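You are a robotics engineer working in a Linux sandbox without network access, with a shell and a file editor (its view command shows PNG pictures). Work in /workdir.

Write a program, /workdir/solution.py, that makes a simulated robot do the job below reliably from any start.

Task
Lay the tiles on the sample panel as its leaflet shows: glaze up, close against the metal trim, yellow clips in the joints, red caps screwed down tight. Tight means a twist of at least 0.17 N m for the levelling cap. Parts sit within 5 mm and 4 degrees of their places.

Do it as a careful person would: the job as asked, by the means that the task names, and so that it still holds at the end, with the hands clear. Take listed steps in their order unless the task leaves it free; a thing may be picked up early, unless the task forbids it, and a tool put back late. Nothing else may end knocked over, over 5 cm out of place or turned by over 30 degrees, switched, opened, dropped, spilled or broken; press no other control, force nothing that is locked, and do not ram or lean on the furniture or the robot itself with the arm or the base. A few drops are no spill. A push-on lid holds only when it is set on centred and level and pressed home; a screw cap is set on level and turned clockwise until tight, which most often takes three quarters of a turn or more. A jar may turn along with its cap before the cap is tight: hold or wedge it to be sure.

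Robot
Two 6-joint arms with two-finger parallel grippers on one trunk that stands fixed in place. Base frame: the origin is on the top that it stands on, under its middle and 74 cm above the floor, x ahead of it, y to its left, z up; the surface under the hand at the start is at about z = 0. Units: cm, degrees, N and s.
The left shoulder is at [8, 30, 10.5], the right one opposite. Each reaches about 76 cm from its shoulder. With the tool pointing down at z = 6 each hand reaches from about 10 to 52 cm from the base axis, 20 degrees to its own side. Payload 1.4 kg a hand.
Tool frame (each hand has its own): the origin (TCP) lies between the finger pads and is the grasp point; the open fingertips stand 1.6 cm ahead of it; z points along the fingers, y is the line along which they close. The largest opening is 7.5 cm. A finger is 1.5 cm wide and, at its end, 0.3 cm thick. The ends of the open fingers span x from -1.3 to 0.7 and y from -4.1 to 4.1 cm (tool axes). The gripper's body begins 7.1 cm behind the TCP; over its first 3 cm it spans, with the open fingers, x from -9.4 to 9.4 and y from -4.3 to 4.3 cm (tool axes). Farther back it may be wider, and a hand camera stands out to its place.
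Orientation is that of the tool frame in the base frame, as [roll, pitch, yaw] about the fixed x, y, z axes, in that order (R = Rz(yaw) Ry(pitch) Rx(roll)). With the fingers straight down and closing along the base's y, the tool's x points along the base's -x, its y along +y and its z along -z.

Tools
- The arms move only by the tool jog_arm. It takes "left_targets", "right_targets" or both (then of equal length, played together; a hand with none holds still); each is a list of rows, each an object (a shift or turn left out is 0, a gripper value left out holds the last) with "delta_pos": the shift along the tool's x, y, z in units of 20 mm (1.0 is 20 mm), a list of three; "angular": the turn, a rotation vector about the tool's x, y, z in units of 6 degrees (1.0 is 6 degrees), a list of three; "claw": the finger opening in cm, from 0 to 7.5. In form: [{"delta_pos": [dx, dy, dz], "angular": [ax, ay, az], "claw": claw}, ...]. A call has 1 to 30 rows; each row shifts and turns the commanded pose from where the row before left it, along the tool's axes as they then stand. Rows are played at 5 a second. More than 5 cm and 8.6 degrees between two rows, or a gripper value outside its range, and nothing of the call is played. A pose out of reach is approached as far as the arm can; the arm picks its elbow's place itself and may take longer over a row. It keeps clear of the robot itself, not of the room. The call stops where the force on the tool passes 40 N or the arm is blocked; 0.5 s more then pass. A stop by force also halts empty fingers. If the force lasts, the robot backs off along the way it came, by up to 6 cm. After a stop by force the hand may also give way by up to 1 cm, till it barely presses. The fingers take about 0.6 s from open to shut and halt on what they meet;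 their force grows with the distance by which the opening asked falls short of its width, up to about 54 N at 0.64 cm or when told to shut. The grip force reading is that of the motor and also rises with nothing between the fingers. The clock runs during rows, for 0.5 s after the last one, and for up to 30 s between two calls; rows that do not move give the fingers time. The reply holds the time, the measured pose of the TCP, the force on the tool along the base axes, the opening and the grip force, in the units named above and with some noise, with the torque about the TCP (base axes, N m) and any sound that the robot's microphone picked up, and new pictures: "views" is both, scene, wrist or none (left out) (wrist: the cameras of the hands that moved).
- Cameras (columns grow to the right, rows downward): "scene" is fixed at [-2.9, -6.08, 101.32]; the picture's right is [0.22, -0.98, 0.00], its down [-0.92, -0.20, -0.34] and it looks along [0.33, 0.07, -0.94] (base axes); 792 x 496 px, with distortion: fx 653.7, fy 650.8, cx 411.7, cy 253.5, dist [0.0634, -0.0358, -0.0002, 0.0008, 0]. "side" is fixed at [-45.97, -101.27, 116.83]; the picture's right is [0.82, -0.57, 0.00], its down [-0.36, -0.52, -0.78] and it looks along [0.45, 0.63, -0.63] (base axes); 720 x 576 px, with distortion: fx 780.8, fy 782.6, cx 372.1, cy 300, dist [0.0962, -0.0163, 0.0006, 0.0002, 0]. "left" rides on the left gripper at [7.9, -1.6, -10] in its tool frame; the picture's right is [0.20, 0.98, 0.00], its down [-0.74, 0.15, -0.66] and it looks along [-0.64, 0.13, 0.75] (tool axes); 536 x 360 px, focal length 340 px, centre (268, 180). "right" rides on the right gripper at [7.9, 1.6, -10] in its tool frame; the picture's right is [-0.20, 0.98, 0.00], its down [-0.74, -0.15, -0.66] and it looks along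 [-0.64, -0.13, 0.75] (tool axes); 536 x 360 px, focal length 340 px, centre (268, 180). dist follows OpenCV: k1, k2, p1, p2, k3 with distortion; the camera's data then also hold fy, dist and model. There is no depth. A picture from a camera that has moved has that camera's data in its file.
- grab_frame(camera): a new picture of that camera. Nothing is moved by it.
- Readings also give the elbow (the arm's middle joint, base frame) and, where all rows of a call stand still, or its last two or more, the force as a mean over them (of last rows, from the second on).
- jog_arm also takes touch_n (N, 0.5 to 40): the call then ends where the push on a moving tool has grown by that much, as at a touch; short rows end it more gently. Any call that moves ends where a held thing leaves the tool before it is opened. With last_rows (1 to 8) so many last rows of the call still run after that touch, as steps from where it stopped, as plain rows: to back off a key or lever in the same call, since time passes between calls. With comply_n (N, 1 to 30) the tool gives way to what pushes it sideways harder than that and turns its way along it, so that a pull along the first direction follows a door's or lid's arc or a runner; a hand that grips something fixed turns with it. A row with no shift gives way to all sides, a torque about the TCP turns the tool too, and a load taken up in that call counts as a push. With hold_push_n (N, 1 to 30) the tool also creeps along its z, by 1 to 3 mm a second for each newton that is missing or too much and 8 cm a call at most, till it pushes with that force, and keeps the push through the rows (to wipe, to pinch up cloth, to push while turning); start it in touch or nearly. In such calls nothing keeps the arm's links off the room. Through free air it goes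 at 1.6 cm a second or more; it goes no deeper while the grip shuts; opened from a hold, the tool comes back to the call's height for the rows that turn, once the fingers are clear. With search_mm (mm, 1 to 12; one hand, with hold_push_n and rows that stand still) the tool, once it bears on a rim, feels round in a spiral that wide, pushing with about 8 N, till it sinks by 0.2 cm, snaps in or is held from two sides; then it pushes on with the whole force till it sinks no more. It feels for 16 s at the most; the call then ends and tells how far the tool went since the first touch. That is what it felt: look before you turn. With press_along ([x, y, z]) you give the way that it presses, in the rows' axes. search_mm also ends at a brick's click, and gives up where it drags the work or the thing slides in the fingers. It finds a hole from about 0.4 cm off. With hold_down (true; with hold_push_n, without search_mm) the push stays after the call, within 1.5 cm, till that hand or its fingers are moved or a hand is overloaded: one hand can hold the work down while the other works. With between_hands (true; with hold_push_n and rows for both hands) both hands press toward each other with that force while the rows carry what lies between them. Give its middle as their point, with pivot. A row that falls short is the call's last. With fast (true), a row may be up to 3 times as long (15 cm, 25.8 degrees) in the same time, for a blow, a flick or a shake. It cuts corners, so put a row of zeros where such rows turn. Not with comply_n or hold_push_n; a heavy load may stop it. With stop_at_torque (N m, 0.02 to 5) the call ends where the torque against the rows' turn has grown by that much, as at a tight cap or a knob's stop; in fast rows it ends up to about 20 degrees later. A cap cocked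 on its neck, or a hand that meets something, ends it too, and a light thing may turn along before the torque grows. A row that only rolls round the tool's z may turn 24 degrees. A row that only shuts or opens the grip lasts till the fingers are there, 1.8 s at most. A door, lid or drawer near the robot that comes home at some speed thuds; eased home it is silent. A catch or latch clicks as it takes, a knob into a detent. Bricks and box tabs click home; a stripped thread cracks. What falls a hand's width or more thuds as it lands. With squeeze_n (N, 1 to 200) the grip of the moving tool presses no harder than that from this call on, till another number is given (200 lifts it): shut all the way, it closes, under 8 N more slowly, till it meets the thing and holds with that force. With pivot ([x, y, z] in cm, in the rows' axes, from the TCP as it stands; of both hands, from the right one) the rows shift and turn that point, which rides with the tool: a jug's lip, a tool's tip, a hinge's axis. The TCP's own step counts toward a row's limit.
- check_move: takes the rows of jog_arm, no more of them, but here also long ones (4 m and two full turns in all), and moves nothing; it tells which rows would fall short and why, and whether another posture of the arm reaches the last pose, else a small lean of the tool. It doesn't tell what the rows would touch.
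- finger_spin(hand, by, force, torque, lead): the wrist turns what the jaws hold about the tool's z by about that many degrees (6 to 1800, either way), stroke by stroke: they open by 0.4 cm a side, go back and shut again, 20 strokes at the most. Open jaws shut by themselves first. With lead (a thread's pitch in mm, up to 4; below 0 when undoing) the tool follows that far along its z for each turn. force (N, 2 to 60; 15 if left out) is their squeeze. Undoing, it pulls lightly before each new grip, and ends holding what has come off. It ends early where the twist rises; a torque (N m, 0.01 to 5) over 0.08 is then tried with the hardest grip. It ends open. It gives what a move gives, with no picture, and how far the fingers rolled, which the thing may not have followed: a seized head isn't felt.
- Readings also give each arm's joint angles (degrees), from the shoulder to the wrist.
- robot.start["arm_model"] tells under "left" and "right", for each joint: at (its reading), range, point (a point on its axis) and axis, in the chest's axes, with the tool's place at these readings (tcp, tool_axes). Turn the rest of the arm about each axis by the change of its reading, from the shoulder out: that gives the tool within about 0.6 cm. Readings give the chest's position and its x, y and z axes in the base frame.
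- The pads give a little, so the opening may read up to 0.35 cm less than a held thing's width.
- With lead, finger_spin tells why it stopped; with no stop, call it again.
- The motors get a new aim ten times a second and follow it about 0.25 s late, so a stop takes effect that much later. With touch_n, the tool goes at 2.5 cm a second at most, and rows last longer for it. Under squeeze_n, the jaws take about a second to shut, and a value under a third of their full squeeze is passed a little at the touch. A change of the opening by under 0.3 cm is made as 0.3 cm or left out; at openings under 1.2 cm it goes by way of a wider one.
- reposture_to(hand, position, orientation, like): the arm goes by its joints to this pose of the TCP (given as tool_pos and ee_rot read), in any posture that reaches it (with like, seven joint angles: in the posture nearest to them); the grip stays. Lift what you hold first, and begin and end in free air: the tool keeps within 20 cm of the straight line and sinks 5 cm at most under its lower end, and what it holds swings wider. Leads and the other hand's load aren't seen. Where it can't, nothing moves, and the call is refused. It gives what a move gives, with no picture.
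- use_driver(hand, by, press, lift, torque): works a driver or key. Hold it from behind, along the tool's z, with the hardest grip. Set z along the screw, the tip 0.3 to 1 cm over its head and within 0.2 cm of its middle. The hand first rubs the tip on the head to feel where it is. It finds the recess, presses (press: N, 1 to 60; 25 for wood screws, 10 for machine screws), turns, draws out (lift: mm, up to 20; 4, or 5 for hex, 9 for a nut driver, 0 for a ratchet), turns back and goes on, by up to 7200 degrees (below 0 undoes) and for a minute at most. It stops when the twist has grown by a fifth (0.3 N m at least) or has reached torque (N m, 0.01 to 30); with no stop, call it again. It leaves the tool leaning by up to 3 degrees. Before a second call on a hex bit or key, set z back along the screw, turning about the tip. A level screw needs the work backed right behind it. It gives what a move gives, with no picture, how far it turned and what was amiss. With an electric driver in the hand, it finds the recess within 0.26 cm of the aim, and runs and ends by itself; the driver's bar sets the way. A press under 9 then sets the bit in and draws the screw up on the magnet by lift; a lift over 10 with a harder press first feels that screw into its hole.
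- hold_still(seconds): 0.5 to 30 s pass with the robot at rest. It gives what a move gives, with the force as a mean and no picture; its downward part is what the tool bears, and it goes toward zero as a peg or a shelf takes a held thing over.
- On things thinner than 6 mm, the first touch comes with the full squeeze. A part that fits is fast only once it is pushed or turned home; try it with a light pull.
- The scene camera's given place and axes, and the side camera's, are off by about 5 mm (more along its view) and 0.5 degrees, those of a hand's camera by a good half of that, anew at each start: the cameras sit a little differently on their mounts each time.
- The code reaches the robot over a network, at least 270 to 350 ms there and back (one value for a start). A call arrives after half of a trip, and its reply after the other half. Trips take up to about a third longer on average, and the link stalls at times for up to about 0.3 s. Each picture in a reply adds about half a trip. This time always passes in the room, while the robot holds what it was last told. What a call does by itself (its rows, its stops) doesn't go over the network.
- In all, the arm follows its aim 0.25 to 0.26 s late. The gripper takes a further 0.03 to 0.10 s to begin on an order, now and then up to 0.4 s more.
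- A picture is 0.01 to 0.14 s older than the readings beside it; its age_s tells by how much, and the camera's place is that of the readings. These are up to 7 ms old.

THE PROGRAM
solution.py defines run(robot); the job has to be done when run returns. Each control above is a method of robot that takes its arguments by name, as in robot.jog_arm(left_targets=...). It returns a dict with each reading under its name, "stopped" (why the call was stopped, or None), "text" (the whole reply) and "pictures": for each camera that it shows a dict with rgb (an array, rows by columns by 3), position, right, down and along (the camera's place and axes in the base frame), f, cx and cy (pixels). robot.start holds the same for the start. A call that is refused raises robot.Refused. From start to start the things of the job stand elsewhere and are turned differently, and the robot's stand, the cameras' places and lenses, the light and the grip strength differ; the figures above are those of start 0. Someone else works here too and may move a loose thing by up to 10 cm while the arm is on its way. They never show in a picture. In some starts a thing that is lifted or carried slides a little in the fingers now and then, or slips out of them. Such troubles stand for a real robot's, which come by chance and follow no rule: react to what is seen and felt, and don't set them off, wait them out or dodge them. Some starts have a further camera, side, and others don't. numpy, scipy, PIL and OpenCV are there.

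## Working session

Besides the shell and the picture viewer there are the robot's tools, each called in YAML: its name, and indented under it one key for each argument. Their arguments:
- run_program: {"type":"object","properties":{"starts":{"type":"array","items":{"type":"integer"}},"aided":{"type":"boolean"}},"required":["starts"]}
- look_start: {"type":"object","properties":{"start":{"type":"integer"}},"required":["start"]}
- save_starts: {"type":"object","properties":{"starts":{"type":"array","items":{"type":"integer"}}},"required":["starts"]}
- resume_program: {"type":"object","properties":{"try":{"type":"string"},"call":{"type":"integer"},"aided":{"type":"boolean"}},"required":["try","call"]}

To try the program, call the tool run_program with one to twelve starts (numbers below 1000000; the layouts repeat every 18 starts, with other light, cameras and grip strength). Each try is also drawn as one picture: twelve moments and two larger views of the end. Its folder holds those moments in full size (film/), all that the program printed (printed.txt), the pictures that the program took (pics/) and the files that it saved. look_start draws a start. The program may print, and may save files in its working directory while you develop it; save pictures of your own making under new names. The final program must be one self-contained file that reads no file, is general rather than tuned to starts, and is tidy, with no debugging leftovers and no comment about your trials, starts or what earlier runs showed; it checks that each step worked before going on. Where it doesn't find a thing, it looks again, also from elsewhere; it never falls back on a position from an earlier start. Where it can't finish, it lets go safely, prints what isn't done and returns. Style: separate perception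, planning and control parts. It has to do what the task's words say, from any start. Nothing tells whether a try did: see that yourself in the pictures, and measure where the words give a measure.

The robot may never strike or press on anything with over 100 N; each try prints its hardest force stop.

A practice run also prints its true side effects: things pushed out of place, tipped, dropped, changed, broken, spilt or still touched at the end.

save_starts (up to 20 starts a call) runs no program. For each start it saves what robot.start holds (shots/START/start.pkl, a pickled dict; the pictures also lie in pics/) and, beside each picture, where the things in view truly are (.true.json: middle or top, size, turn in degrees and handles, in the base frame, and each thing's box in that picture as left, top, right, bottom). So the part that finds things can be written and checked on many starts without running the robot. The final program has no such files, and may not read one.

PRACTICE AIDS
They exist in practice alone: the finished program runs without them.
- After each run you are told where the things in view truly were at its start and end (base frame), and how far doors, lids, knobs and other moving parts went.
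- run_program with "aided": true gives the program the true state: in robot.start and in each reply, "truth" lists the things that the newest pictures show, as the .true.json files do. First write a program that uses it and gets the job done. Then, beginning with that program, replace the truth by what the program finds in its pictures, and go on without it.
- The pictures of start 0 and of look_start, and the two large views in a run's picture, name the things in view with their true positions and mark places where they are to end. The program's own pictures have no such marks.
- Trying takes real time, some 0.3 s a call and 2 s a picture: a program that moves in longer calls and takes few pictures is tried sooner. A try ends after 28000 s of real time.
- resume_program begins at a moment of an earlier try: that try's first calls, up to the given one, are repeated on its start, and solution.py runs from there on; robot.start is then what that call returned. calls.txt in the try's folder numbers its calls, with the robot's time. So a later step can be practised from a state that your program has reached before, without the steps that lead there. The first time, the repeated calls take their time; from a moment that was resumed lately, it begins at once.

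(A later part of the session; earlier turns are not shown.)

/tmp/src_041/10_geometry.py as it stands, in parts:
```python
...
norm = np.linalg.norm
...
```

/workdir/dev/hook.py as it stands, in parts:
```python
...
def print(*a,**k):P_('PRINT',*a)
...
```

run_program:
  starts: [1013,1014,1015,1016,1017,1018,1019,1020,1021,1022,1023,1024]

```text
start 1013: the program ran to its end; ended at 1336 s after 620 calls; force stops 0; side effects: none; picture: runs/041_start1013/film.png
truly, at the start (base frame, cm): tile sample panel middle [38.5, 9.5, 2.7], turned -90.0 degrees; green brick tile middle [46.0, 37.0, 2.2], turned -90.0 degrees; white brick tile middle [46.0, -18.0, 2.2], turned -90.0 degrees; white brick tile middle [37.8, -18.0, 2.2], turned -90.0 degrees; green brick tile middle [37.8, 37.0, 2.2], turned -90.0 degrees; green brick tile middle [29.6, 37.0, 2.2], turned -90.0 degrees; white brick tile middle [29.6, -18.0, 2.2], turned -90.0 degrees; levelling clip middle [21.8, 37.2, 2.9], turned -19.0 degrees; levelling clip middle [17.3, 30.0, 2.4], turned 121.0 degrees; levelling clip middle [17.0, 22.1, 2.3], turned -35.0 degrees; levelling clip middle [19.9, 15.7, 2.9], turned -55.0 degrees; levelling cap middle [10.8, 8.6, 1.5], turned -11.0 degrees; levelling cap middle [11.9, -3.1, 1.5], turned -44.0 degrees; levelling cap middle [20.0, -14.1, 2.4], turned 39.0 degrees; levelling cap middle [23.0, -21.0, 2.4], turned -13.0 degrees; tile sample kit board middle [34.5, 9.5, 0.9], turned -90.0 degrees
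truly, at the end (base frame, cm): tile sample panel middle [38.6, 9.5, 2.7], turned -90.0 degrees; green brick tile middle [44.7, 17.2, 3.9], turned -90.0 degrees; white brick tile middle [44.7, 2.1, 3.9], turned -90.0 degrees; white brick tile middle [34.1, 2.0, 3.9], turned -90.0 degrees; green brick tile middle [34.1, 17.2, 3.9], turned -90.0 degrees; green brick tile middle [39.4, 2.1, 3.9], turned -88.0 degrees; white brick tile middle [39.5, 17.2, 3.9], turned -89.0 degrees; levelling clip middle [36.9, -1.1, 5.1], turned -92.0 degrees; levelling clip middle [42.1, 20.2, 5.1], turned 88.0 degrees; levelling clip middle [36.9, 14.2, 5.1], turned -93.0 degrees; levelling clip middle [42.0, 4.9, 5.1], turned -92.0 degrees; levelling cap middle [36.9, 14.2, 5.8], turned -32.0 degrees; levelling cap middle [42.1, 20.2, 5.8], turned -85.0 degrees; levelling cap middle [42.0, 4.9, 5.8], turned 56.0 degrees; levelling cap middle [36.9, -1.1, 5.8], turned -16.0 degrees; brown mailer right inner wall middle [10.3, 80.9, 0.2], turned to 0.0 degrees (shut 90.0, open 0.0)
truly, parts that move: brown mailer right inner wall turns from 90 (shut) to 0 (open) degrees: 0 at the start, 0 to 0 on the way, 0 at the end
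All tiles, clips and caps are in place.

start 1014: the program ran to its end; ended at 1369 s after 628 calls; force stops 0; side effects: none; picture: runs/041_start1014/film.png
truly, at the start (base frame, cm): tile sample panel middle [38.5, 4.5, 2.7], turned -90.0 degrees; green brick tile middle [46.0, 32.0, 2.2], turned -90.0 degrees; white brick tile middle [46.0, -23.0, 2.2], turned -90.0 degrees; white brick tile middle [37.8, -23.0, 2.2], turned -90.0 degrees; green brick tile middle [37.8, 32.0, 2.2], turned -90.0 degrees; green brick tile middle [29.6, 32.0, 2.2], turned -90.0 degrees; white brick tile middle [29.6, -23.0, 2.2], turned -90.0 degrees; levelling clip middle [17.6, 33.9, 2.5], turned -38.0 degrees; levelling clip middle [20.6, 28.9, 2.9], turned 79.0 degrees; levelling clip middle [20.4, 15.4, 2.9], turned -173.0 degrees; levelling clip middle [12.8, 9.9, 2.0], turned -179.0 degrees; levelling cap middle [23.0, 0.5, 2.4], turned -90.0 degrees; levelling cap middle [11.0, -0.9, 1.5], turned 111.0 degrees; levelling cap middle [18.0, -12.3, 2.0], turned -90.0 degrees; levelling cap middle [20.5, -23.1, 2.4], turned -122.0 degrees; tile sample kit board middle [34.5, 4.5, 0.9], turned -90.0 degrees
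truly, at the end (base frame, cm): tile sample panel middle [38.7, 4.5, 2.7], turned -90.0 degrees; green brick tile middle [44.7, 12.2, 3.9], turned -90.0 degrees; white brick tile middle [44.7, -3.1, 3.9], turned -90.0 degrees; white brick tile middle [39.5, 12.2, 3.9], turned -89.0 degrees; green brick tile middle [34.2, 12.2, 3.9], turned -90.0 degrees; green brick tile middle [39.4, -2.9, 3.9], turned -89.0 degrees; white brick tile middle [34.2, -3.1, 3.9], turned -91.0 degrees; levelling clip middle [36.8, 9.2, 5.1], turned -93.0 degrees; levelling clip middle [42.1, 15.2, 5.1], turned -92.0 degrees; levelling clip middle [42.0, -0.1, 5.1], turned 88.0 degrees; levelling clip middle [36.8, -6.1, 5.1], turned 87.0 degrees; levelling cap middle [36.8, 9.2, 5.8], turned -143.0 degrees; levelling cap middle [42.1, 15.2, 5.8], turned 64.0 degrees; levelling cap middle [42.0, -0.1, 5.8], turned -73.0 degrees; levelling cap middle [36.8, -6.1, 5.8], turned -89.0 degrees; wax tin middle [23.0, 68.5, 1.0], turned -90.0 degrees
All tiles, clips and caps are in place.

start 1015: the program ran to its end; ended at 1447 s after 664 calls; force stops 0; side effects: none; picture: runs/041_start1015/film.png
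truly, at the start (base frame, cm): tile sample panel middle [38.5, 9.5, 2.7], turned -90.0 degrees; green brick tile middle [46.0, 37.0, 2.2], turned -90.0 degrees; white brick tile middle [46.0, -18.0, 2.2], turned -90.0 degrees; white brick tile middle [37.8, -18.0, 2.2], turned -90.0 degrees; green brick tile middle [37.8, 37.0, 2.2], turned -90.0 degrees; green brick tile middle [29.6, 37.0, 2.2], turned -90.0 degrees; white brick tile middle [29.6, -18.0, 2.2], turned -90.0 degrees; levelling clip middle [18.6, 32.4, 2.7], turned 128.0 degrees; levelling clip middle [23.0, 27.5, 2.9], turned -90.0 degrees; levelling clip middle [21.9, 20.7, 2.9], turned -123.0 degrees; levelling clip middle [24.5, 12.3, 2.9], turned -96.0 degrees; levelling cap middle [23.1, 2.3, 2.4], turned 73.0 degrees; levelling cap middle [12.4, -2.0, 1.5], turned -56.0 degrees; levelling cap middle [11.9, -11.5, 1.5], turned -15.0 degrees; levelling cap middle [23.4, -19.3, 2.4], turned 18.0 degrees; tile sample kit board middle [34.5, 9.5, 0.9], turned -90.0 degrees
truly, at the end (base frame, cm): tile sample panel middle [38.7, 9.6, 2.7], turned -90.0 degrees; green brick tile middle [44.7, 17.2, 3.9], turned -90.0 degrees; white brick tile middle [44.7, 2.2, 3.9], turned -90.0 degrees; white brick tile middle [34.2, 2.0, 3.9], turned -90.0 degrees; green brick tile middle [34.0, 17.2, 3.9], turned -90.0 degrees; green brick tile middle [39.5, 2.2, 3.9], turned -88.0 degrees; white brick tile middle [39.4, 17.2, 3.9], turned -89.0 degrees; levelling clip middle [36.8, 14.2, 5.1], turned 87.0 degrees; levelling clip middle [42.1, 20.2, 5.1], turned -93.0 degrees; levelling clip middle [42.0, 4.9, 5.1], turned 89.0 degrees; levelling clip middle [36.8, -1.1, 5.1], turned -93.0 degrees;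 levelling cap middle [42.1, 20.2, 5.8], turned 9.0 degrees; levelling cap middle [36.8, 14.2, 5.8], turned -98.0 degrees; levelling cap middle [42.0, 4.9, 5.8], turned 2.0 degrees; levelling cap middle [36.8, -1.1, 5.8], turned 12.0 degrees; brown mailer right inner wall middle [10.3, 80.9, 0.2], turned to 0.0 degrees (shut 90.0, open 0.0)
truly, parts that move: brown mailer right inner wall turns from 90 (shut) to 0 (open) degrees: 0 at the start, 0 to 0 on the way, 0 at the end
Setback: the right arm stopped: stopped in row 4 (right hand): the held thing left the tool; the commanded pose is now the measured one.
All tiles, clips and caps are in place.

start 1016: the program ran to its end; ended at 1366 s after 630 calls; force stops 0; side effects: none; picture: runs/041_start1016/film.png
truly, at the start (base frame, cm): tile sample panel middle [38.5, -0.5, 2.7], turned -90.0 degrees; green brick tile middle [46.0, 27.0, 2.2], turned -90.0 degrees; white brick tile middle [46.0, -28.0, 2.2], turned -90.0 degrees; white brick tile middle [37.8, -28.0, 2.2], turned -90.0 degrees; green brick tile middle [37.8, 27.0, 2.2], turned -90.0 degrees; green brick tile middle [29.6, 27.0, 2.2], turned -90.0 degrees; white brick tile middle [29.6, -28.0, 2.2], turned -90.0 degrees; levelling clip middle [13.6, 21.8, 2.0], turned 143.0 degrees; levelling clip middle [24.4, 13.9, 2.9], turned 31.0 degrees; levelling clip middle [14.4, 11.5, 2.0], turned -116.0 degrees; levelling clip middle [13.1, -1.5, 2.0], turned -34.0 degrees; levelling cap middle [20.3, -4.2, 2.4], turned -171.0 degrees; levelling cap middle [20.4, -12.7, 2.4], turned -40.0 degrees; levelling cap middle [20.1, -24.7, 2.4], turned 38.0 degrees; levelling cap middle [23.0, -35.8, 2.4], turned 150.0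 degrees; tile sample kit board middle [34.5, -0.5, 0.9], turned -90.0 degrees
truly, at the end (base frame, cm): tile sample panel middle [38.6, -0.5, 2.7], turned -90.0 degrees; green brick tile middle [44.7, 7.2, 3.9], turned -90.0 degrees; white brick tile middle [44.5, -7.9, 3.9], turned -89.0 degrees; white brick tile middle [39.4, 7.2, 3.9], turned -89.0 degrees; green brick tile middle [34.0, 7.2, 3.9], turned -89.0 degrees; green brick tile middle [39.3, -7.9, 3.9], turned -88.0 degrees; white brick tile middle [33.9, -8.1, 3.9], turned -91.0 degrees; levelling clip middle [36.8, -11.2, 5.1], turned 88.0 degrees; levelling clip middle [36.8, 4.2, 5.1], turned -93.0 degrees; levelling clip middle [42.1, 10.2, 5.1], turned -92.0 degrees; levelling clip middle [41.8, -5.1, 5.1], turned -91.0 degrees; levelling cap middle [36.8, 4.2, 5.8], turned -172.0 degrees; levelling cap middle [42.1, 10.2, 5.8], turned -26.0 degrees; levelling cap middle [41.8, -5.1, 5.8], turned 80.0 degrees; levelling cap middle [36.8, -11.2, 5.8], turned 108.0 degrees; wax tin middle [23.0, 63.5, 1.0], turned -90.0 degrees
All tiles, clips and caps are in place.

start 1017: the program ran to its end; ended at 1415 s after 662 calls; force stops 0; side effects: none; picture: runs/041_start1017/film.png
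truly, at the start (base frame, cm): tile sample panel middle [38.5, 9.5, 2.7], turned -90.0 degrees; green brick tile middle [46.0, 37.0, 2.2], turned -90.0 degrees; white brick tile middle [46.0, -18.0, 2.2], turned -90.0 degrees; white brick tile middle [37.8, -18.0, 2.2], turned -90.0 degrees; green brick tile middle [37.8, 37.0, 2.2], turned -90.0 degrees; green brick tile middle [29.6, 37.0, 2.2], turned -90.0 degrees; white brick tile middle [29.6, -18.0, 2.2], turned -90.0 degrees; levelling clip middle [20.2, 35.3, 2.9], turned 102.0 degrees; levelling clip middle [17.2, 26.7, 2.3], turned -68.0 degrees; levelling clip middle [18.1, 20.4, 2.5], turned -94.0 degrees; levelling clip middle [16.0, 13.2, 0.9], turned 170.0 degrees; levelling cap middle [23.0, 5.5, 2.4], turned -90.0 degrees; levelling cap middle [19.6, -1.9, 2.4], turned 50.0 degrees; levelling cap middle [21.7, -9.2, 2.4], turned 126.0 degrees; levelling cap middle [20.2, -16.3, 2.4], turned 107.0 degrees; tile sample kit board middle [34.5, 9.5, 0.9], turned -90.0 degrees
truly, at the end (base frame, cm): tile sample panel middle [38.7, 9.6, 2.7], turned -90.0 degrees; green brick tile middle [44.7, 17.2, 3.9], turned -90.0 degrees; white brick tile middle [44.6, 2.1, 3.9], turned -89.0 degrees; white brick tile middle [34.1, 2.0, 3.9], turned -89.0 degrees; green brick tile middle [34.2, 17.2, 3.9], turned -90.0 degrees; green brick tile middle [39.4, 2.2, 3.9], turned -88.0 degrees; white brick tile middle [39.5, 17.2, 3.9], turned -89.0 degrees; levelling clip middle [42.1, 20.2, 5.1], turned -92.0 degrees; levelling clip middle [36.9, 14.2, 5.1], turned 87.0 degrees; levelling clip middle [41.9, 4.9, 5.1], turned -91.0 degrees; levelling clip middle [36.8, -1.1, 5.1], turned 87.0 degrees; levelling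 cap middle [42.1, 20.2, 5.8], turned -75.0 degrees; levelling cap middle [36.9, 14.2, 5.8], turned -10.0 degrees; levelling cap middle [41.9, 4.9, 5.8], turned 140.0 degrees; levelling cap middle [36.8, -1.1, 5.8], turned 82.0 degrees; wax tin middle [23.0, 73.5, 1.0], turned -90.0 degrees
All tiles, clips and caps are in place.

start 1018: the program ran to its end; ended at 1415 s after 655 calls; force stops 0; side effects: none; picture: runs/041_start1018/film.png
truly, at the start (base frame, cm): tile sample panel middle [38.5, 4.5, 2.7], turned -90.0 degrees; green brick tile middle [46.0, 32.0, 2.2], turned -90.0 degrees; white brick tile middle [46.0, -23.0, 2.2], turned -90.0 degrees; white brick tile middle [37.8, -23.0, 2.2], turned -90.0 degrees; green brick tile middle [37.8, 32.0, 2.2], turned -90.0 degrees; green brick tile middle [29.6, 32.0, 2.2], turned -90.0 degrees; white brick tile middle [29.6, -23.0, 2.2], turned -90.0 degrees; levelling clip middle [22.4, 32.9, 2.9], turned 25.0 degrees; levelling clip middle [23.0, 22.5, 2.9], turned -90.0 degrees; levelling clip middle [24.6, 12.2, 2.9], turned 4.0 degrees; levelling clip middle [18.0, 8.4, 2.5], turned 103.0 degrees; levelling cap middle [24.7, 2.8, 2.4], turned -137.0 degrees; levelling cap middle [10.8, 2.0, 1.5], turned 105.0 degrees; levelling cap middle [23.9, -9.9, 2.4], turned -153.0 degrees; levelling cap middle [13.5, -9.5, 1.5], turned -127.0 degrees; tile sample kit board middle [34.5, 4.5, 0.9], turned -90.0 degrees
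truly, at the end (base frame, cm): tile sample panel middle [38.7, 4.5, 2.7], turned -90.0 degrees; green brick tile middle [44.7, 12.2, 3.9], turned -90.0 degrees; white brick tile middle [44.6, -3.0, 3.9], turned -89.0 degrees; white brick tile middle [39.5, 12.2, 3.9], turned -89.0 degrees; green brick tile middle [34.0, 12.2, 3.9], turned -90.0 degrees; green brick tile middle [39.4, -2.9, 3.9], turned -88.0 degrees; white brick tile middle [34.1, -3.2, 3.9], turned -89.0 degrees; levelling clip middle [42.1, 15.2, 5.1], turned -92.0 degrees; levelling clip middle [36.9, 9.2, 5.1], turned -93.0 degrees; levelling clip middle [41.9, -0.1, 5.1], turned -91.0 degrees; levelling clip middle [36.8, -6.2, 5.1], turned 88.0 degrees; levelling cap middle [42.1, 15.2, 5.8], turned 154.0 degrees; levelling cap middle [36.9, 9.2, 5.8], turned 60.0 degrees; levelling cap middle [36.8, -6.2, 5.8], turned 179.0 degrees; levelling cap middle [41.9, -0.1, 5.8], turned -105.0 degrees; wax tin middle [23.0, 68.5, 1.0], turned -90.0 degrees
Setback: the cap is not where it was.
All tiles, clips and caps are in place.

start 1019: the program ran to its end; ended at 1322 s after 624 calls; force stops 0; side effects: none; picture: runs/041_start1019/film.png
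truly, at the start (base frame, cm): tile sample panel middle [38.5, 9.5, 2.7], turned -90.0 degrees; green brick tile middle [46.0, 37.0, 2.2], turned -90.0 degrees; white brick tile middle [46.0, -18.0, 2.2], turned -90.0 degrees; white brick tile middle [37.8, -18.0, 2.2], turned -90.0 degrees; green brick tile middle [37.8, 37.0, 2.2], turned -90.0 degrees; green brick tile middle [29.6, 37.0, 2.2], turned -90.0 degrees; white brick tile middle [29.6, -18.0, 2.2], turned -90.0 degrees; levelling clip middle [23.2, 27.9, 2.9], turned -4.0 degrees; levelling clip middle [9.3, 13.7, 2.0], turned 147.0 degrees; levelling clip middle [23.0, 21.5, 2.9], turned -90.0 degrees; levelling clip middle [15.8, 14.3, 2.0], turned -57.0 degrees; levelling cap middle [11.8, 4.3, 1.5], turned -145.0 degrees; levelling cap middle [25.1, -2.3, 2.4], turned -177.0 degrees; levelling cap middle [9.8, -3.0, 1.5], turned -18.0 degrees; levelling cap middle [18.2, -19.4, 2.0], turned -93.0 degrees; tile sample kit board middle [34.5, 9.5, 0.9], turned -90.0 degrees
truly, at the end (base frame, cm): tile sample panel middle [38.7, 9.5, 2.7], turned -90.0 degrees; green brick tile middle [44.7, 17.2, 3.9], turned -90.0 degrees; white brick tile middle [44.6, 2.1, 3.9], turned -90.0 degrees; white brick tile middle [34.1, 2.1, 3.9], turned -89.0 degrees; green brick tile middle [34.1, 17.2, 3.9], turned -89.0 degrees; green brick tile middle [39.4, 2.1, 3.9], turned -88.0 degrees; white brick tile middle [39.5, 17.2, 3.9], turned -89.0 degrees; levelling clip middle [42.1, 20.2, 5.1], turned -92.0 degrees; levelling clip middle [36.8, -1.1, 5.1], turned 87.0 degrees; levelling clip middle [36.9, 14.2, 5.1], turned -93.0 degrees; levelling clip middle [42.0, 4.9, 5.1], turned -92.0 degrees;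 levelling cap middle [42.0, 4.9, 5.8], turned -129.0 degrees; levelling cap middle [42.1, 20.2, 5.8], turned -165.0 degrees; levelling cap middle [36.9, 14.2, 5.8], turned -63.0 degrees; levelling cap middle [36.8, -1.1, 5.8], turned -176.0 degrees; wax tin middle [23.0, 73.5, 1.0], turned -90.0 degrees
All tiles, clips and caps are in place.

start 1020: the program ran to its end; ended at 1395 s after 654 calls; force stops 0; side effects: none; picture: runs/041_start1020/film.png
truly, at the start (base frame, cm): tile sample panel middle [38.5, 9.5, 2.7], turned -90.0 degrees; green brick tile middle [46.0, 37.0, 2.2], turned -90.0 degrees; white brick tile middle [46.0, -18.0, 2.2], turned -90.0 degrees; white brick tile middle [37.8, -18.0, 2.2], turned -90.0 degrees; green brick tile middle [37.8, 37.0, 2.2], turned -90.0 degrees; green brick tile middle [29.6, 37.0, 2.2], turned -90.0 degrees; white brick tile middle [29.6, -18.0, 2.2], turned -90.0 degrees; levelling clip middle [18.0, 32.0, 2.5], turned -68.0 degrees; levelling clip middle [18.3, 26.6, 2.6], turned -57.0 degrees; levelling clip middle [25.2, 24.6, 2.9], turned 89.0 degrees; levelling clip middle [24.2, 12.5, 2.9], turned -146.0 degrees; levelling cap middle [14.5, 10.1, 1.5], turned 85.0 degrees; levelling cap middle [23.0, -1.5, 2.4], turned -90.0 degrees; levelling cap middle [13.6, 0.4, 1.5], turned -73.0 degrees; levelling cap middle [19.8, -18.1, 2.4], turned -127.0 degrees; tile sample kit board middle [34.5, 9.5, 0.9], turned -90.0 degrees
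truly, at the end (base frame, cm): tile sample panel middle [38.7, 9.5, 2.7], turned -90.0 degrees; green brick tile middle [44.7, 17.2, 3.9], turned -90.0 degrees; white brick tile middle [44.6, 2.0, 3.9], turned -89.0 degrees; white brick tile middle [34.1, 1.9, 3.9], turned -90.0 degrees; green brick tile middle [34.0, 17.2, 3.9], turned -90.0 degrees; green brick tile middle [39.4, 2.1, 3.9], turned -88.0 degrees; white brick tile middle [39.5, 17.2, 3.9], turned -89.0 degrees; levelling clip middle [36.8, -1.1, 5.1], turned 87.0 degrees; levelling clip middle [36.9, 14.2, 5.1], turned -93.0 degrees; levelling clip middle [41.9, 4.9, 5.1], turned 88.0 degrees; levelling clip middle [42.1, 20.2, 5.1], turned 88.0 degrees; levelling cap middle [36.9, 14.2, 5.8], turned 83.0 degrees; levelling cap middle [41.9, 4.9, 5.8], turned -87.0 degrees; levelling cap middle [42.1, 20.2, 5.8], turned -80.0 degrees; levelling cap middle [36.8, -1.1, 5.8], turned 170.0 degrees; wax tin middle [23.0, 73.5, 1.0], turned -90.0 degrees
Setback: the right arm stopped: stopped in row 6 (right hand): the held thing left the tool; the commanded pose is now the measured one.
Setback: the left arm stopped: stopped in row 11 (left hand): the held thing left the tool; the commanded pose is now the measured one.
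All tiles, clips and caps are in place.

start 1021: the program ran to its end; ended at 1321 s after 620 calls; force stops 0; side effects: none; picture: runs/041_start1021/film.png
truly, at the start (base frame, cm): tile sample panel middle [38.5, 19.5, 2.7], turned -90.0 degrees; green brick tile middle [46.0, 47.0, 2.2], turned -90.0 degrees; white brick tile middle [46.0, -8.0, 2.2], turned -90.0 degrees; white brick tile middle [37.8, -8.0, 2.2], turned -90.0 degrees; green brick tile middle [37.8, 47.0, 2.2], turned -90.0 degrees; green brick tile middle [29.6, 47.0, 2.2], turned -90.0 degrees; white brick tile middle [29.6, -8.0, 2.2], turned -90.0 degrees; levelling clip middle [21.7, 47.8, 2.9], turned 6.0 degrees; levelling clip middle [23.0, 42.1, 2.9], turned 43.0 degrees; levelling clip middle [23.0, 36.0, 2.9], turned 176.0 degrees; levelling clip middle [25.3, 25.8, 2.9], turned -18.0 degrees; levelling cap middle [23.0, 17.6, 2.4], turned 151.0 degrees; levelling cap middle [20.0, 9.0, 2.4], turned 171.0 degrees; levelling cap middle [13.9, 4.9, 1.5], turned 118.0 degrees; levelling cap middle [8.0, -6.6, 1.5], turned 152.0 degrees; wax tin middle [23.0, 83.5, 1.0], turned -90.0 degrees
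truly, at the end (base frame, cm): tile sample panel middle [38.6, 19.5, 2.7], turned -90.0 degrees; green brick tile middle [44.7, 27.2, 3.9], turned -90.0 degrees; white brick tile middle [34.0, 12.0, 3.9], turned -89.0 degrees; white brick tile middle [39.4, 27.1, 3.9], turned -88.0 degrees; green brick tile middle [39.3, 12.0, 3.9], turned -88.0 degrees; green brick tile middle [34.2, 27.2, 3.9], turned -90.0 degrees; white brick tile middle [44.6, 12.2, 3.9], turned -89.0 degrees; levelling clip middle [36.7, 8.8, 5.1], turned -93.0 degrees; levelling clip middle [41.9, 14.9, 5.1], turned -92.0 degrees; levelling clip middle [36.9, 24.2, 5.1], turned 87.0 degrees; levelling clip middle [42.0, 30.2, 5.1], turned -92.0 degrees; levelling cap middle [42.0, 30.2, 5.8], turned -151.0 degrees; levelling cap middle [41.9, 14.9, 5.8], turned 81.0 degrees; levelling cap middle [36.9, 24.2, 5.8], turned 154.0 degrees; levelling cap middle [36.7, 8.8, 5.8], turned 103.0 degrees; wax tin middle [23.0, 83.5, 1.0], turned -90.0 degrees
Setback: the clip is not where it was.
All tiles, clips and caps are in place.

start 1022: the program ran to its end; ended at 1427 s after 656 calls; force stops 0; side effects: none; picture: runs/041_start1022/film.png
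truly, at the start (base frame, cm): tile sample panel middle [38.7, 12.0, 2.7], turned -90.0 degrees; green brick tile middle [46.1, 39.5, 2.2], turned -90.0 degrees; white brick tile middle [46.3, -15.5, 2.2], turned -90.0 degrees; white brick tile middle [38.1, -15.5, 2.2], turned -90.0 degrees; green brick tile middle [37.9, 39.5, 2.2], turned -90.0 degrees; green brick tile middle [29.7, 39.5, 2.2], turned -90.0 degrees; white brick tile middle [29.9, -15.5, 2.2], turned -90.0 degrees; levelling clip middle [18.6, 39.8, 2.6], turned -135.0 degrees; levelling clip middle [22.6, 27.1, 2.9], turned 127.0 degrees; levelling clip middle [13.3, 19.0, 2.0], turned -156.0 degrees; levelling clip middle [19.8, 16.1, 2.9], turned -149.0 degrees; levelling cap middle [24.2, 6.0, 2.4], turned 121.0 degrees; levelling cap middle [8.2, 6.0, 1.5], turned -31.0 degrees; levelling cap middle [23.3, -6.0, 2.4], turned -90.0 degrees; levelling cap middle [22.5, -20.8, 2.4], turned -55.0 degrees; tile sample kit board middle [34.7, 12.0, 0.9], turned -90.0 degrees
truly, at the end (base frame, cm): tile sample panel middle [38.9, 12.1, 2.7], turned -90.0 degrees; green brick tile middle [44.9, 19.8, 3.9], turned -90.0 degrees; white brick tile middle [44.9, 4.5, 3.9], turned -90.0 degrees; white brick tile middle [34.2, 4.7, 3.9], turned -89.0 degrees; green brick tile middle [34.3, 19.7, 3.9], turned -89.0 degrees; green brick tile middle [39.6, 4.7, 3.9], turned -88.0 degrees; white brick tile middle [39.6, 19.7, 3.9], turned -89.0 degrees; levelling clip middle [42.2, 22.7, 5.1], turned 88.0 degrees; levelling clip middle [42.2, 7.4, 5.1], turned 88.0 degrees; levelling clip middle [37.0, 1.4, 5.1], turned 87.0 degrees; levelling clip middle [37.0, 16.7, 5.1], turned 87.0 degrees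; levelling cap middle [42.2, 22.7, 5.8], turned 96.0 degrees; levelling cap middle [37.0, 16.7, 5.8], turned -16.0 degrees; levelling cap middle [42.2, 7.4, 5.8], turned -91.0 degrees; levelling cap middle [37.0, 1.4, 5.8], turned -77.0 degrees; brown mailer right inner wall middle [10.3, 80.9, 0.2], turned to 0.0 degrees (shut 90.0, open 0.0)
truly, parts that move: brown mailer right inner wall turns from 90 (shut) to 0 (open) degrees: 0 at the start, 0 to 0 on the way, 0 at the end
Setback: a pose is out of the left arm's reach.
All tiles, clips and caps are in place.

start 1023: the program ran to its end; ended at 1378 s after 658 calls; force stops 0; side effects: none; picture: runs/041_start1023/film.png
truly, at the start (base frame, cm): tile sample panel middle [38.5, 9.5, 2.7], turned -90.0 degrees; green brick tile middle [46.0, 37.0, 2.2], turned -90.0 degrees; white brick tile middle [46.0, -18.0, 2.2], turned -90.0 degrees; white brick tile middle [37.8, -18.0, 2.2], turned -90.0 degrees; green brick tile middle [37.8, 37.0, 2.2], turned -90.0 degrees; green brick tile middle [29.6, 37.0, 2.2], turned -90.0 degrees; white brick tile middle [29.6, -18.0, 2.2], turned -90.0 degrees; levelling clip middle [20.3, 37.6, 2.9], turned 51.0 degrees; levelling clip middle [22.1, 28.9, 2.9], turned 127.0 degrees; levelling clip middle [23.5, 23.3, 2.9], turned 51.0 degrees; levelling clip middle [15.2, 23.3, 2.0], turned 62.0 degrees; levelling cap middle [21.3, 4.5, 2.4], turned -96.0 degrees; levelling cap middle [11.0, 4.3, 1.5], turned -87.0 degrees; levelling cap middle [23.0, -8.5, 2.4], turned -90.0 degrees; levelling cap middle [9.5, -8.3, 1.5], turned -171.0 degrees; tile sample kit board middle [34.5, 9.5, 0.9], turned -90.0 degrees
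truly, at the end (base frame, cm): tile sample panel middle [38.7, 9.5, 2.7], turned -90.0 degrees; green brick tile middle [44.7, 17.2, 3.9], turned -90.0 degrees; white brick tile middle [44.5, 2.1, 3.9], turned -89.0 degrees; white brick tile middle [33.9, 2.1, 3.9], turned -88.0 degrees; green brick tile middle [34.0, 17.2, 3.9], turned -90.0 degrees; green brick tile middle [39.3, 2.1, 3.9], turned -87.0 degrees; white brick tile middle [39.5, 17.2, 3.9], turned -89.0 degrees; levelling clip middle [42.1, 20.2, 5.1], turned -92.0 degrees; levelling clip middle [41.9, 4.9, 5.1], turned 89.0 degrees; levelling clip middle [36.8, -1.2, 5.1], turned -92.0 degrees; levelling clip middle [36.9, 14.2, 5.1], turned 87.0 degrees; levelling cap middle [36.9, 14.2, 5.8], turned -110.0 degrees; levelling cap middle [41.9, 4.9, 5.8], turned -60.0 degrees; levelling cap middle [36.8, -1.2, 5.8], turned -94.0 degrees; levelling cap middle [42.1, 20.2, 5.8], turned 168.0 degrees; wax tin middle [23.0, 73.5, 1.0], turned -90.0 degrees
Setback: the white tile cannot be laid as it is held.
Setback: the left arm stopped: stopped in row 7 (left hand): the held thing left the tool; the commanded pose is now the measured one.
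All tiles, clips and caps are in place.

start 1024: the program ran to its end; ended at 1395 s after 641 calls; force stops 0; side effects: none; picture: runs/041_start1024/film.png
truly, at the start (base frame, cm): tile sample panel middle [38.5, 9.5, 2.7], turned -90.0 degrees; green brick tile middle [46.0, 37.0, 2.2], turned -90.0 degrees; white brick tile middle [46.0, -18.0, 2.2], turned -90.0 degrees; white brick tile middle [37.8, -18.0, 2.2], turned -90.0 degrees; green brick tile middle [37.8, 37.0, 2.2], turned -90.0 degrees; green brick tile middle [29.6, 37.0, 2.2], turned -90.0 degrees; white brick tile middle [29.6, -18.0, 2.2], turned -90.0 degrees; levelling clip middle [23.0, 33.5, 2.9], turned -90.0 degrees; levelling clip middle [17.7, 27.5, 2.5], turned -47.0 degrees; levelling clip middle [13.0, 15.5, 2.0], turned 174.0 degrees; levelling clip middle [21.0, 12.3, 2.9], turned -127.0 degrees; levelling cap middle [14.9, -0.1, 1.5], turned 176.0 degrees; levelling cap middle [24.4, -0.3, 2.4], turned 8.0 degrees; levelling cap middle [11.5, 5.9, 1.5], turned 0.0 degrees; levelling cap middle [11.7, -6.2, 1.5], turned 111.0 degrees; tile sample kit board middle [34.5, 9.5, 0.9], turned -90.0 degrees
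truly, at the end (base frame, cm): tile sample panel middle [38.6, 9.5, 2.7], turned -90.0 degrees; green brick tile middle [44.7, 17.2, 3.9], turned -90.0 degrees; white brick tile middle [44.6, 2.2, 3.9], turned -90.0 degrees; white brick tile middle [34.1, 1.8, 3.9], turned -90.0 degrees; green brick tile middle [33.9, 17.2, 3.9], turned -90.0 degrees; green brick tile middle [39.4, 2.1, 3.9], turned -88.0 degrees; white brick tile middle [39.4, 17.2, 3.9], turned -89.0 degrees; levelling clip middle [42.1, 20.2, 5.1], turned 88.0 degrees; levelling clip middle [36.8, 14.2, 5.1], turned -93.0 degrees; levelling clip middle [42.0, 4.9, 5.1], turned -92.0 degrees; levelling clip middle [36.8, -1.1, 5.1], turned -93.0 degrees; levelling cap middle [42.1, 20.2, 5.8], turned 155.0 degrees; levelling cap middle [36.8, -1.1, 5.8], turned -32.0 degrees; levelling cap middle [36.8, 14.2, 5.8], turned 29.0 degrees; levelling cap middle [42.0, 4.9, 5.8], turned 130.0 degrees; wax tin middle [23.0, 73.5, 1.0], turned -90.0 degrees
Setback: the clip is not where it was.
Setback: the clip is not where it was.
All tiles, clips and caps are in place.
```

```bash
cd /workdir; ls runs/041_start1023 | head -20; ls runs/041_start1023/film; ls dev
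```

```text
calls.txt
film
film.png
pics
printed.txt
solution.py
00_0s.png
01_57s.png
02_93s.png
03_154s.png
04_216s.png
05_340s.png
06_468s.png
07_688s.png
08_807s.png
09_995s.png
10_1168s.png
11_1378s.png
ba.py
ba0.pkl
ba1.pkl
ba2.py
base0.py
build.py
caps.py
ck.py
ck_tmp.pkl
crop.py
drag.py
drop_a_cap.pkl
drop_a_clip.pkl
drop_a_tile.pkl
drop_b_cap.pkl
drop_b_clip.pkl
drop_b_tile.pkl
ed.py
edge_rows.pkl
films.py
fing.pkl
fing.py
fing2.py
g.py
h.py
hist.py
hook.py
jl.py
kfit.py
kfit2.py
kin.py
l15.png
leaf.py
leafs.png
lg.sh
lib.py
m.png
m2.png
mkck.py
mont.py
mont0.png
mont1.png
mont2.png
moved.py
mt.py
off.py
pert_a.pkl
pert_ax.pkl
pert_base.pkl
pert_bx.pkl
pert_cx.pkl
pert_dx.pkl
sh.py
shape.py
shape2.py
slips.py
t.py
t_blob.py
t_cap2.py
t_carry.py
t_col.py
t_depth.py
t_drop.py
t_edge.py
t_ft.py
t_gl.py
t_hcap.py
t_held.py
t_loc.py
t_pan.py
t_pan2.py
t_pan3.py
t_pan4.py
t_pan5.py
t_pert.py
t_plan.py
t_scene.py
t_slide.py
t_tile.py
t_v.py
t_why.py
tab.py
tight.py
tl.py
tr.py
tw.py
u.py
x1.py
x2.py
x3.py
x4.py
x5.py
x6.py
x7.py
x8.py
zoom.py
```

View /workdir/runs/041_start1023/film.png

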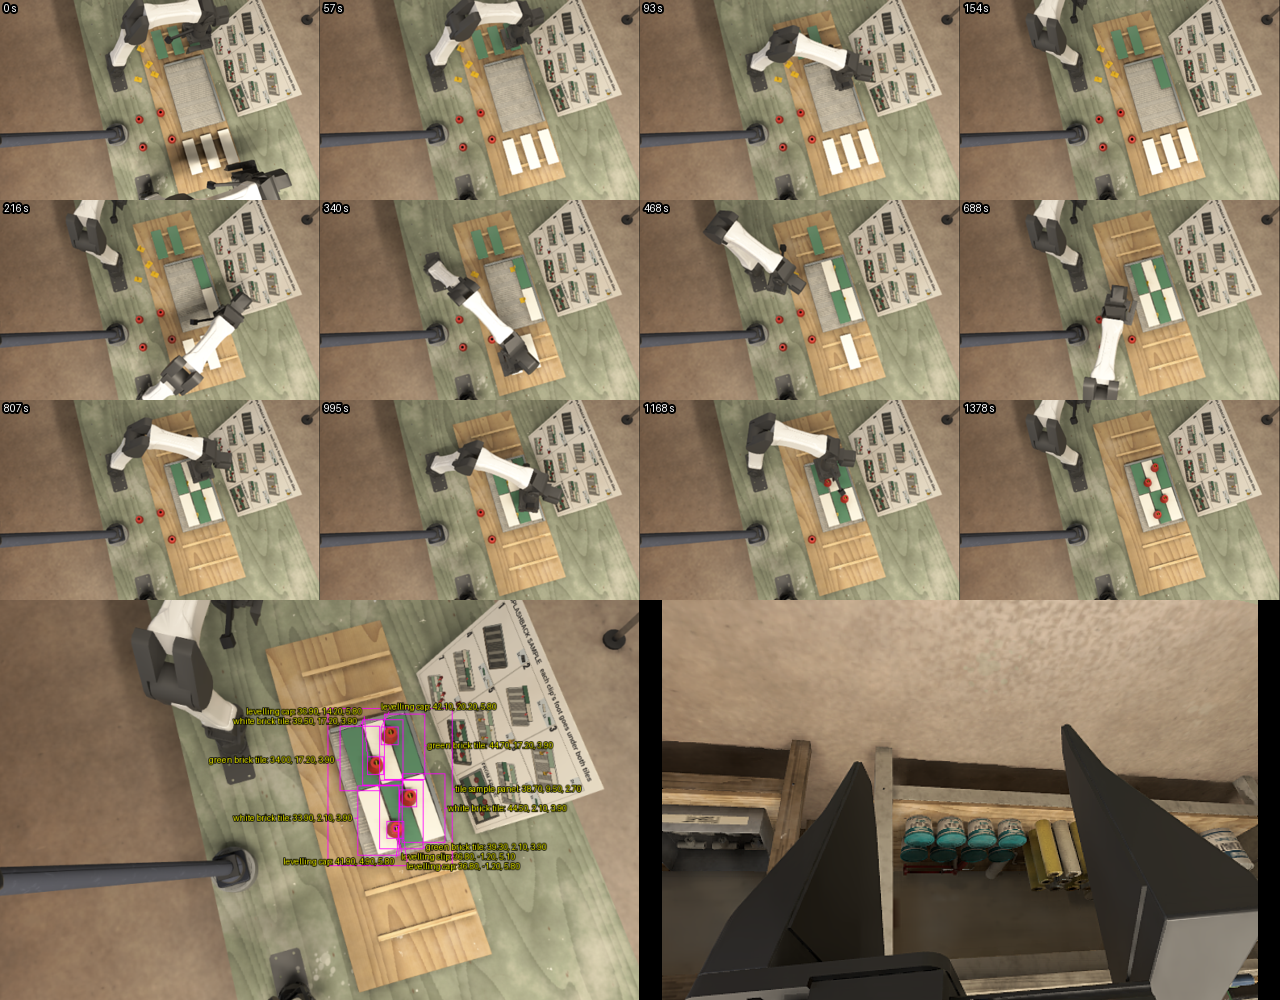

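```bash
cd /workdir; cat > dev/endcheck.py <<'EOF'
import sys,numpy as np
# one line a try: start | panel | g,... | w,... | clips | caps(x y z)
G=np.array([(6.04,7.72),(0.74,-7.58),(-4.56,7.72)]);W=np.array([(6.04,-7.58),(0.74,7.72),(-4.56,-7.58)])
C=np.array([(3.39,10.7),(3.39,-4.6),(-1.91,4.7),(-1.91,-10.6)])
for l in open(sys.argv[1]):
    s,p,*gs=l.split('|');p=np.array(p.split(),float);o=s
    for name,g,N in zip(('green','white','clip'),gs,(G,W,C)):
        a=np.array([x.split() for x in g.split(',')],float);d=np.linalg.norm(a[:,None,:2]-p-N,axis=2)
        assert sorted(d.argmin(1))==list(range(len(N)))
        o+=' %s %.1f mm %d deg '%(name,10*d.min(1).max(),np.abs((a[:,2]+180)%180-90).max())
    print(o)
EOF
cat > /tmp/041.txt <<'EOF'
1013|38.6 9.5|44.7 17.2 -90,34.1 17.2 -90,39.4 2.1 -88|44.7 2.1 -90,34.1 2.0 -90,39.5 17.2 -89|36.9 -1.1 -92,42.1 20.2 88,36.9 14.2 -93,42.0 4.9 -92
1014|38.7 4.5|44.7 12.2 -90,34.2 12.2 -90,39.4 -2.9 -89|44.7 -3.1 -90,39.5 12.2 -89,34.2 -3.1 -91|36.8 9.2 -93,42.1 15.2 -92,42.0 -0.1 88,36.8 -6.1 87
1015|38.7 9.6|44.7 17.2 -90,34.0 17.2 -90,39.5 2.2 -88|44.7 2.2 -90,34.2 2.0 -90,39.4 17.2 -89|36.8 14.2 87,42.1 20.2 -93,42.0 4.9 89,36.8 -1.1 -93
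1016|38.6 -0.5|44.7 7.2 -90,34.0 7.2 -89,39.3 -7.9 -88|44.5 -7.9 -89,39.4 7.2 -89,33.9 -8.1 -91|36.8 -11.2 88,36.8 4.2 -93,42.1 10.2 -92,41.8 -5.1 -91
1017|38.7 9.6|44.7 17.2 -90,34.2 17.2 -90,39.4 2.2 -88|44.6 2.1 -89,34.1 2.0 -89,39.5 17.2 -89|42.1 20.2 -92,36.9 14.2 87,41.9 4.9 -91,36.8 -1.1 87
1018|38.7 4.5|44.7 12.2 -90,34.0 12.2 -90,39.4 -2.9 -88|44.6 -3.0 -89,39.5 12.2 -89,34.1 -3.2 -89|42.1 15.2 -92,36.9 9.2 -93,41.9 -0.1 -91,36.8 -6.2 88
1019|38.7 9.5|44.7 17.2 -90,34.1 17.2 -89,39.4 2.1 -88|44.6 2.1 -90,34.1 2.1 -89,39.5 17.2 -89|42.1 20.2 -92,36.8 -1.1 87,36.9 14.2 -93,42.0 4.9 -92
1020|38.7 9.5|44.7 17.2 -90,34.0 17.2 -90,39.4 2.1 -88|44.6 2.0 -89,34.1 1.9 -90,39.5 17.2 -89|36.8 -1.1 87,36.9 14.2 -93,41.9 4.9 88,42.1 20.2 88
1021|38.6 19.5|44.7 27.2 -90,39.3 12.0 -88,34.2 27.2 -90|34.0 12.0 -89,39.4 27.1 -88,44.6 12.2 -89|36.7 8.8 -93,41.9 14.9 -92,36.9 24.2 87,42.0 30.2 -92
1022|38.9 12.1|44.9 19.8 -90,34.3 19.7 -89,39.6 4.7 -88|44.9 4.5 -90,34.2 4.7 -89,39.6 19.7 -89|42.2 22.7 88,42.2 7.4 88,37.0 1.4 87,37.0 16.7 87
1023|38.7 9.5|44.7 17.2 -90,34.0 17.2 -90,39.3 2.1 -87|44.5 2.1 -89,33.9 2.1 -88,39.5 17.2 -89|42.1 20.2 -92,41.9 4.9 89,36.8 -1.2 -92,36.9 14.2 87
1024|38.6 9.5|44.7 17.2 -90,33.9 17.2 -90,39.4 2.1 -88|44.6 2.2 -90,34.1 1.8 -90,39.4 17.2 -89|42.1 20.2 88,36.8 14.2 -93,42.0 4.9 -92,36.8 -1.1 -93
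EOF
python dev/endcheck.py /tmp/041.txt; cat dev/tight.py | head -30; head -5 runs/041_start1023/calls.txt | cut -c1-250; for s in 1015 1020 1023; do cat runs/041_start$s/printed.txt; done
```

```text
1013 green 1.9 mm 2 deg  white 1.9 mm 1 deg  clip 2.1 mm 3 deg 
1014 green 1.8 mm 1 deg  white 0.6 mm 1 deg  clip 0.9 mm 3 deg 
1015 green 1.9 mm 2 deg  white 1.8 mm 1 deg  clip 1.3 mm 3 deg 
1016 green 1.8 mm 2 deg  white 2.3 mm 1 deg  clip 1.9 mm 3 deg 
1017 green 1.8 mm 2 deg  white 1.6 mm 1 deg  clip 2.1 mm 3 deg 
1018 green 1.8 mm 2 deg  white 1.6 mm 1 deg  clip 1.9 mm 3 deg 
1019 green 1.8 mm 2 deg  white 2.3 mm 1 deg  clip 1.1 mm 3 deg 
1020 green 1.8 mm 2 deg  white 1.6 mm 1 deg  clip 1.9 mm 3 deg 
1021 green 1.6 mm 2 deg  white 2.8 mm 2 deg  clip 2.1 mm 3 deg 
1022 green 1.8 mm 2 deg  white 2.3 mm 1 deg  clip 1.3 mm 3 deg 
1023 green 2.3 mm 3 deg  white 3.0 mm 2 deg  clip 1.9 mm 3 deg 
1024 green 1.9 mm 2 deg  white 2.8 mm 1 deg  clip 1.1 mm 3 deg 
# tight.py runs... : per cap, twist readings against the true cap-on-clip angle, and what is left at the end
import pickle,sys,numpy as np
for run in sys.argv[1:]:
    tr=pickle.load(open('/workdir/runs/%s/trace.pkl'%run,'rb'))
    seq={}
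    for i,(n,ctl,k,r,cm) in enumerate(tr):
        th=r.get('truth')
        if not th:continue
        if isinstance(th,dict):th=th.get('things',[])
        cl=[t for t in th if 'clip' in t['name']]
        for t in th:
            if 'cap' in t['name'] and t['centre'][2]<5.95 and t['centre'][2]>5.6 and cl:
                c=min(cl,key=lambda c:np.linalg.norm(np.array(c['centre'][:2])-t['centre'][:2]))
                if np.linalg.norm(np.array(c['centre'][:2])-t['centre'][:2])>0.5:continue
                key=(c['centre'][0]>39.4,int(c['centre'][1]>np.mean([x['centre'][1] for x in cl if x['centre'][0]>30])))
                key=next((q for q in seq if np.linalg.norm(np.array(q)-c['centre'][:2])<2),tuple(c['centre'][:2]))
                h='left' if 'left_targets' in k else 'right'
                near=ctl=='jog_arm' and np.linalg.norm(np.array(r[h+'_tool_pos'][:2])-c['centre'][:2])<3.5 and r[h+'_grip_width']<2.6
                seq.setdefault(key,[]).append((n,t['yaw']-c['yaw'],r[h+'_torque'][2] if near else np.nan))
    for key,s in seq.items():
        s=np.array(s);rel=np.degrees(np.unwrap(np.radians(s[:,1]*2)))/2
        ip=np.nanargmax(s[:,2]);rel=rel-rel[ip]
        pts=[(rel[j],s[j,2]) for j in range(max(0,ip-12),ip+1) if not np.isnan(s[j,2])]
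        print(run[4:],np.round(key),'end %+.0f |'%rel[-1],' '.join('%.0f:%.2f'%p for p in pts))
1 4.9 s jog_arm
2 8.5 s jog_arm
3 8.8 s grab_frame
4 17.3 s jog_arm
5 17.6 s grab_frame
Setback: the right arm stopped: stopped in row 4 (right hand): the held thing left the tool; the commanded pose is now the measured one.
All tiles, clips and caps are in place.
Setback: the right arm stopped: stopped in row 6 (right hand): the held thing left the tool; the commanded pose is now the measured one.
Setback: the left arm stopped: stopped in row 11 (left hand): the held thing left the tool; the commanded pose is now the measured one.
All tiles, clips and caps are in place.
Setback: the white tile cannot be laid as it is held.
Setback: the left arm stopped: stopped in row 7 (left hand): the held thing left the tool; the commanded pose is now the measured one.
All tiles, clips and caps are in place.
```

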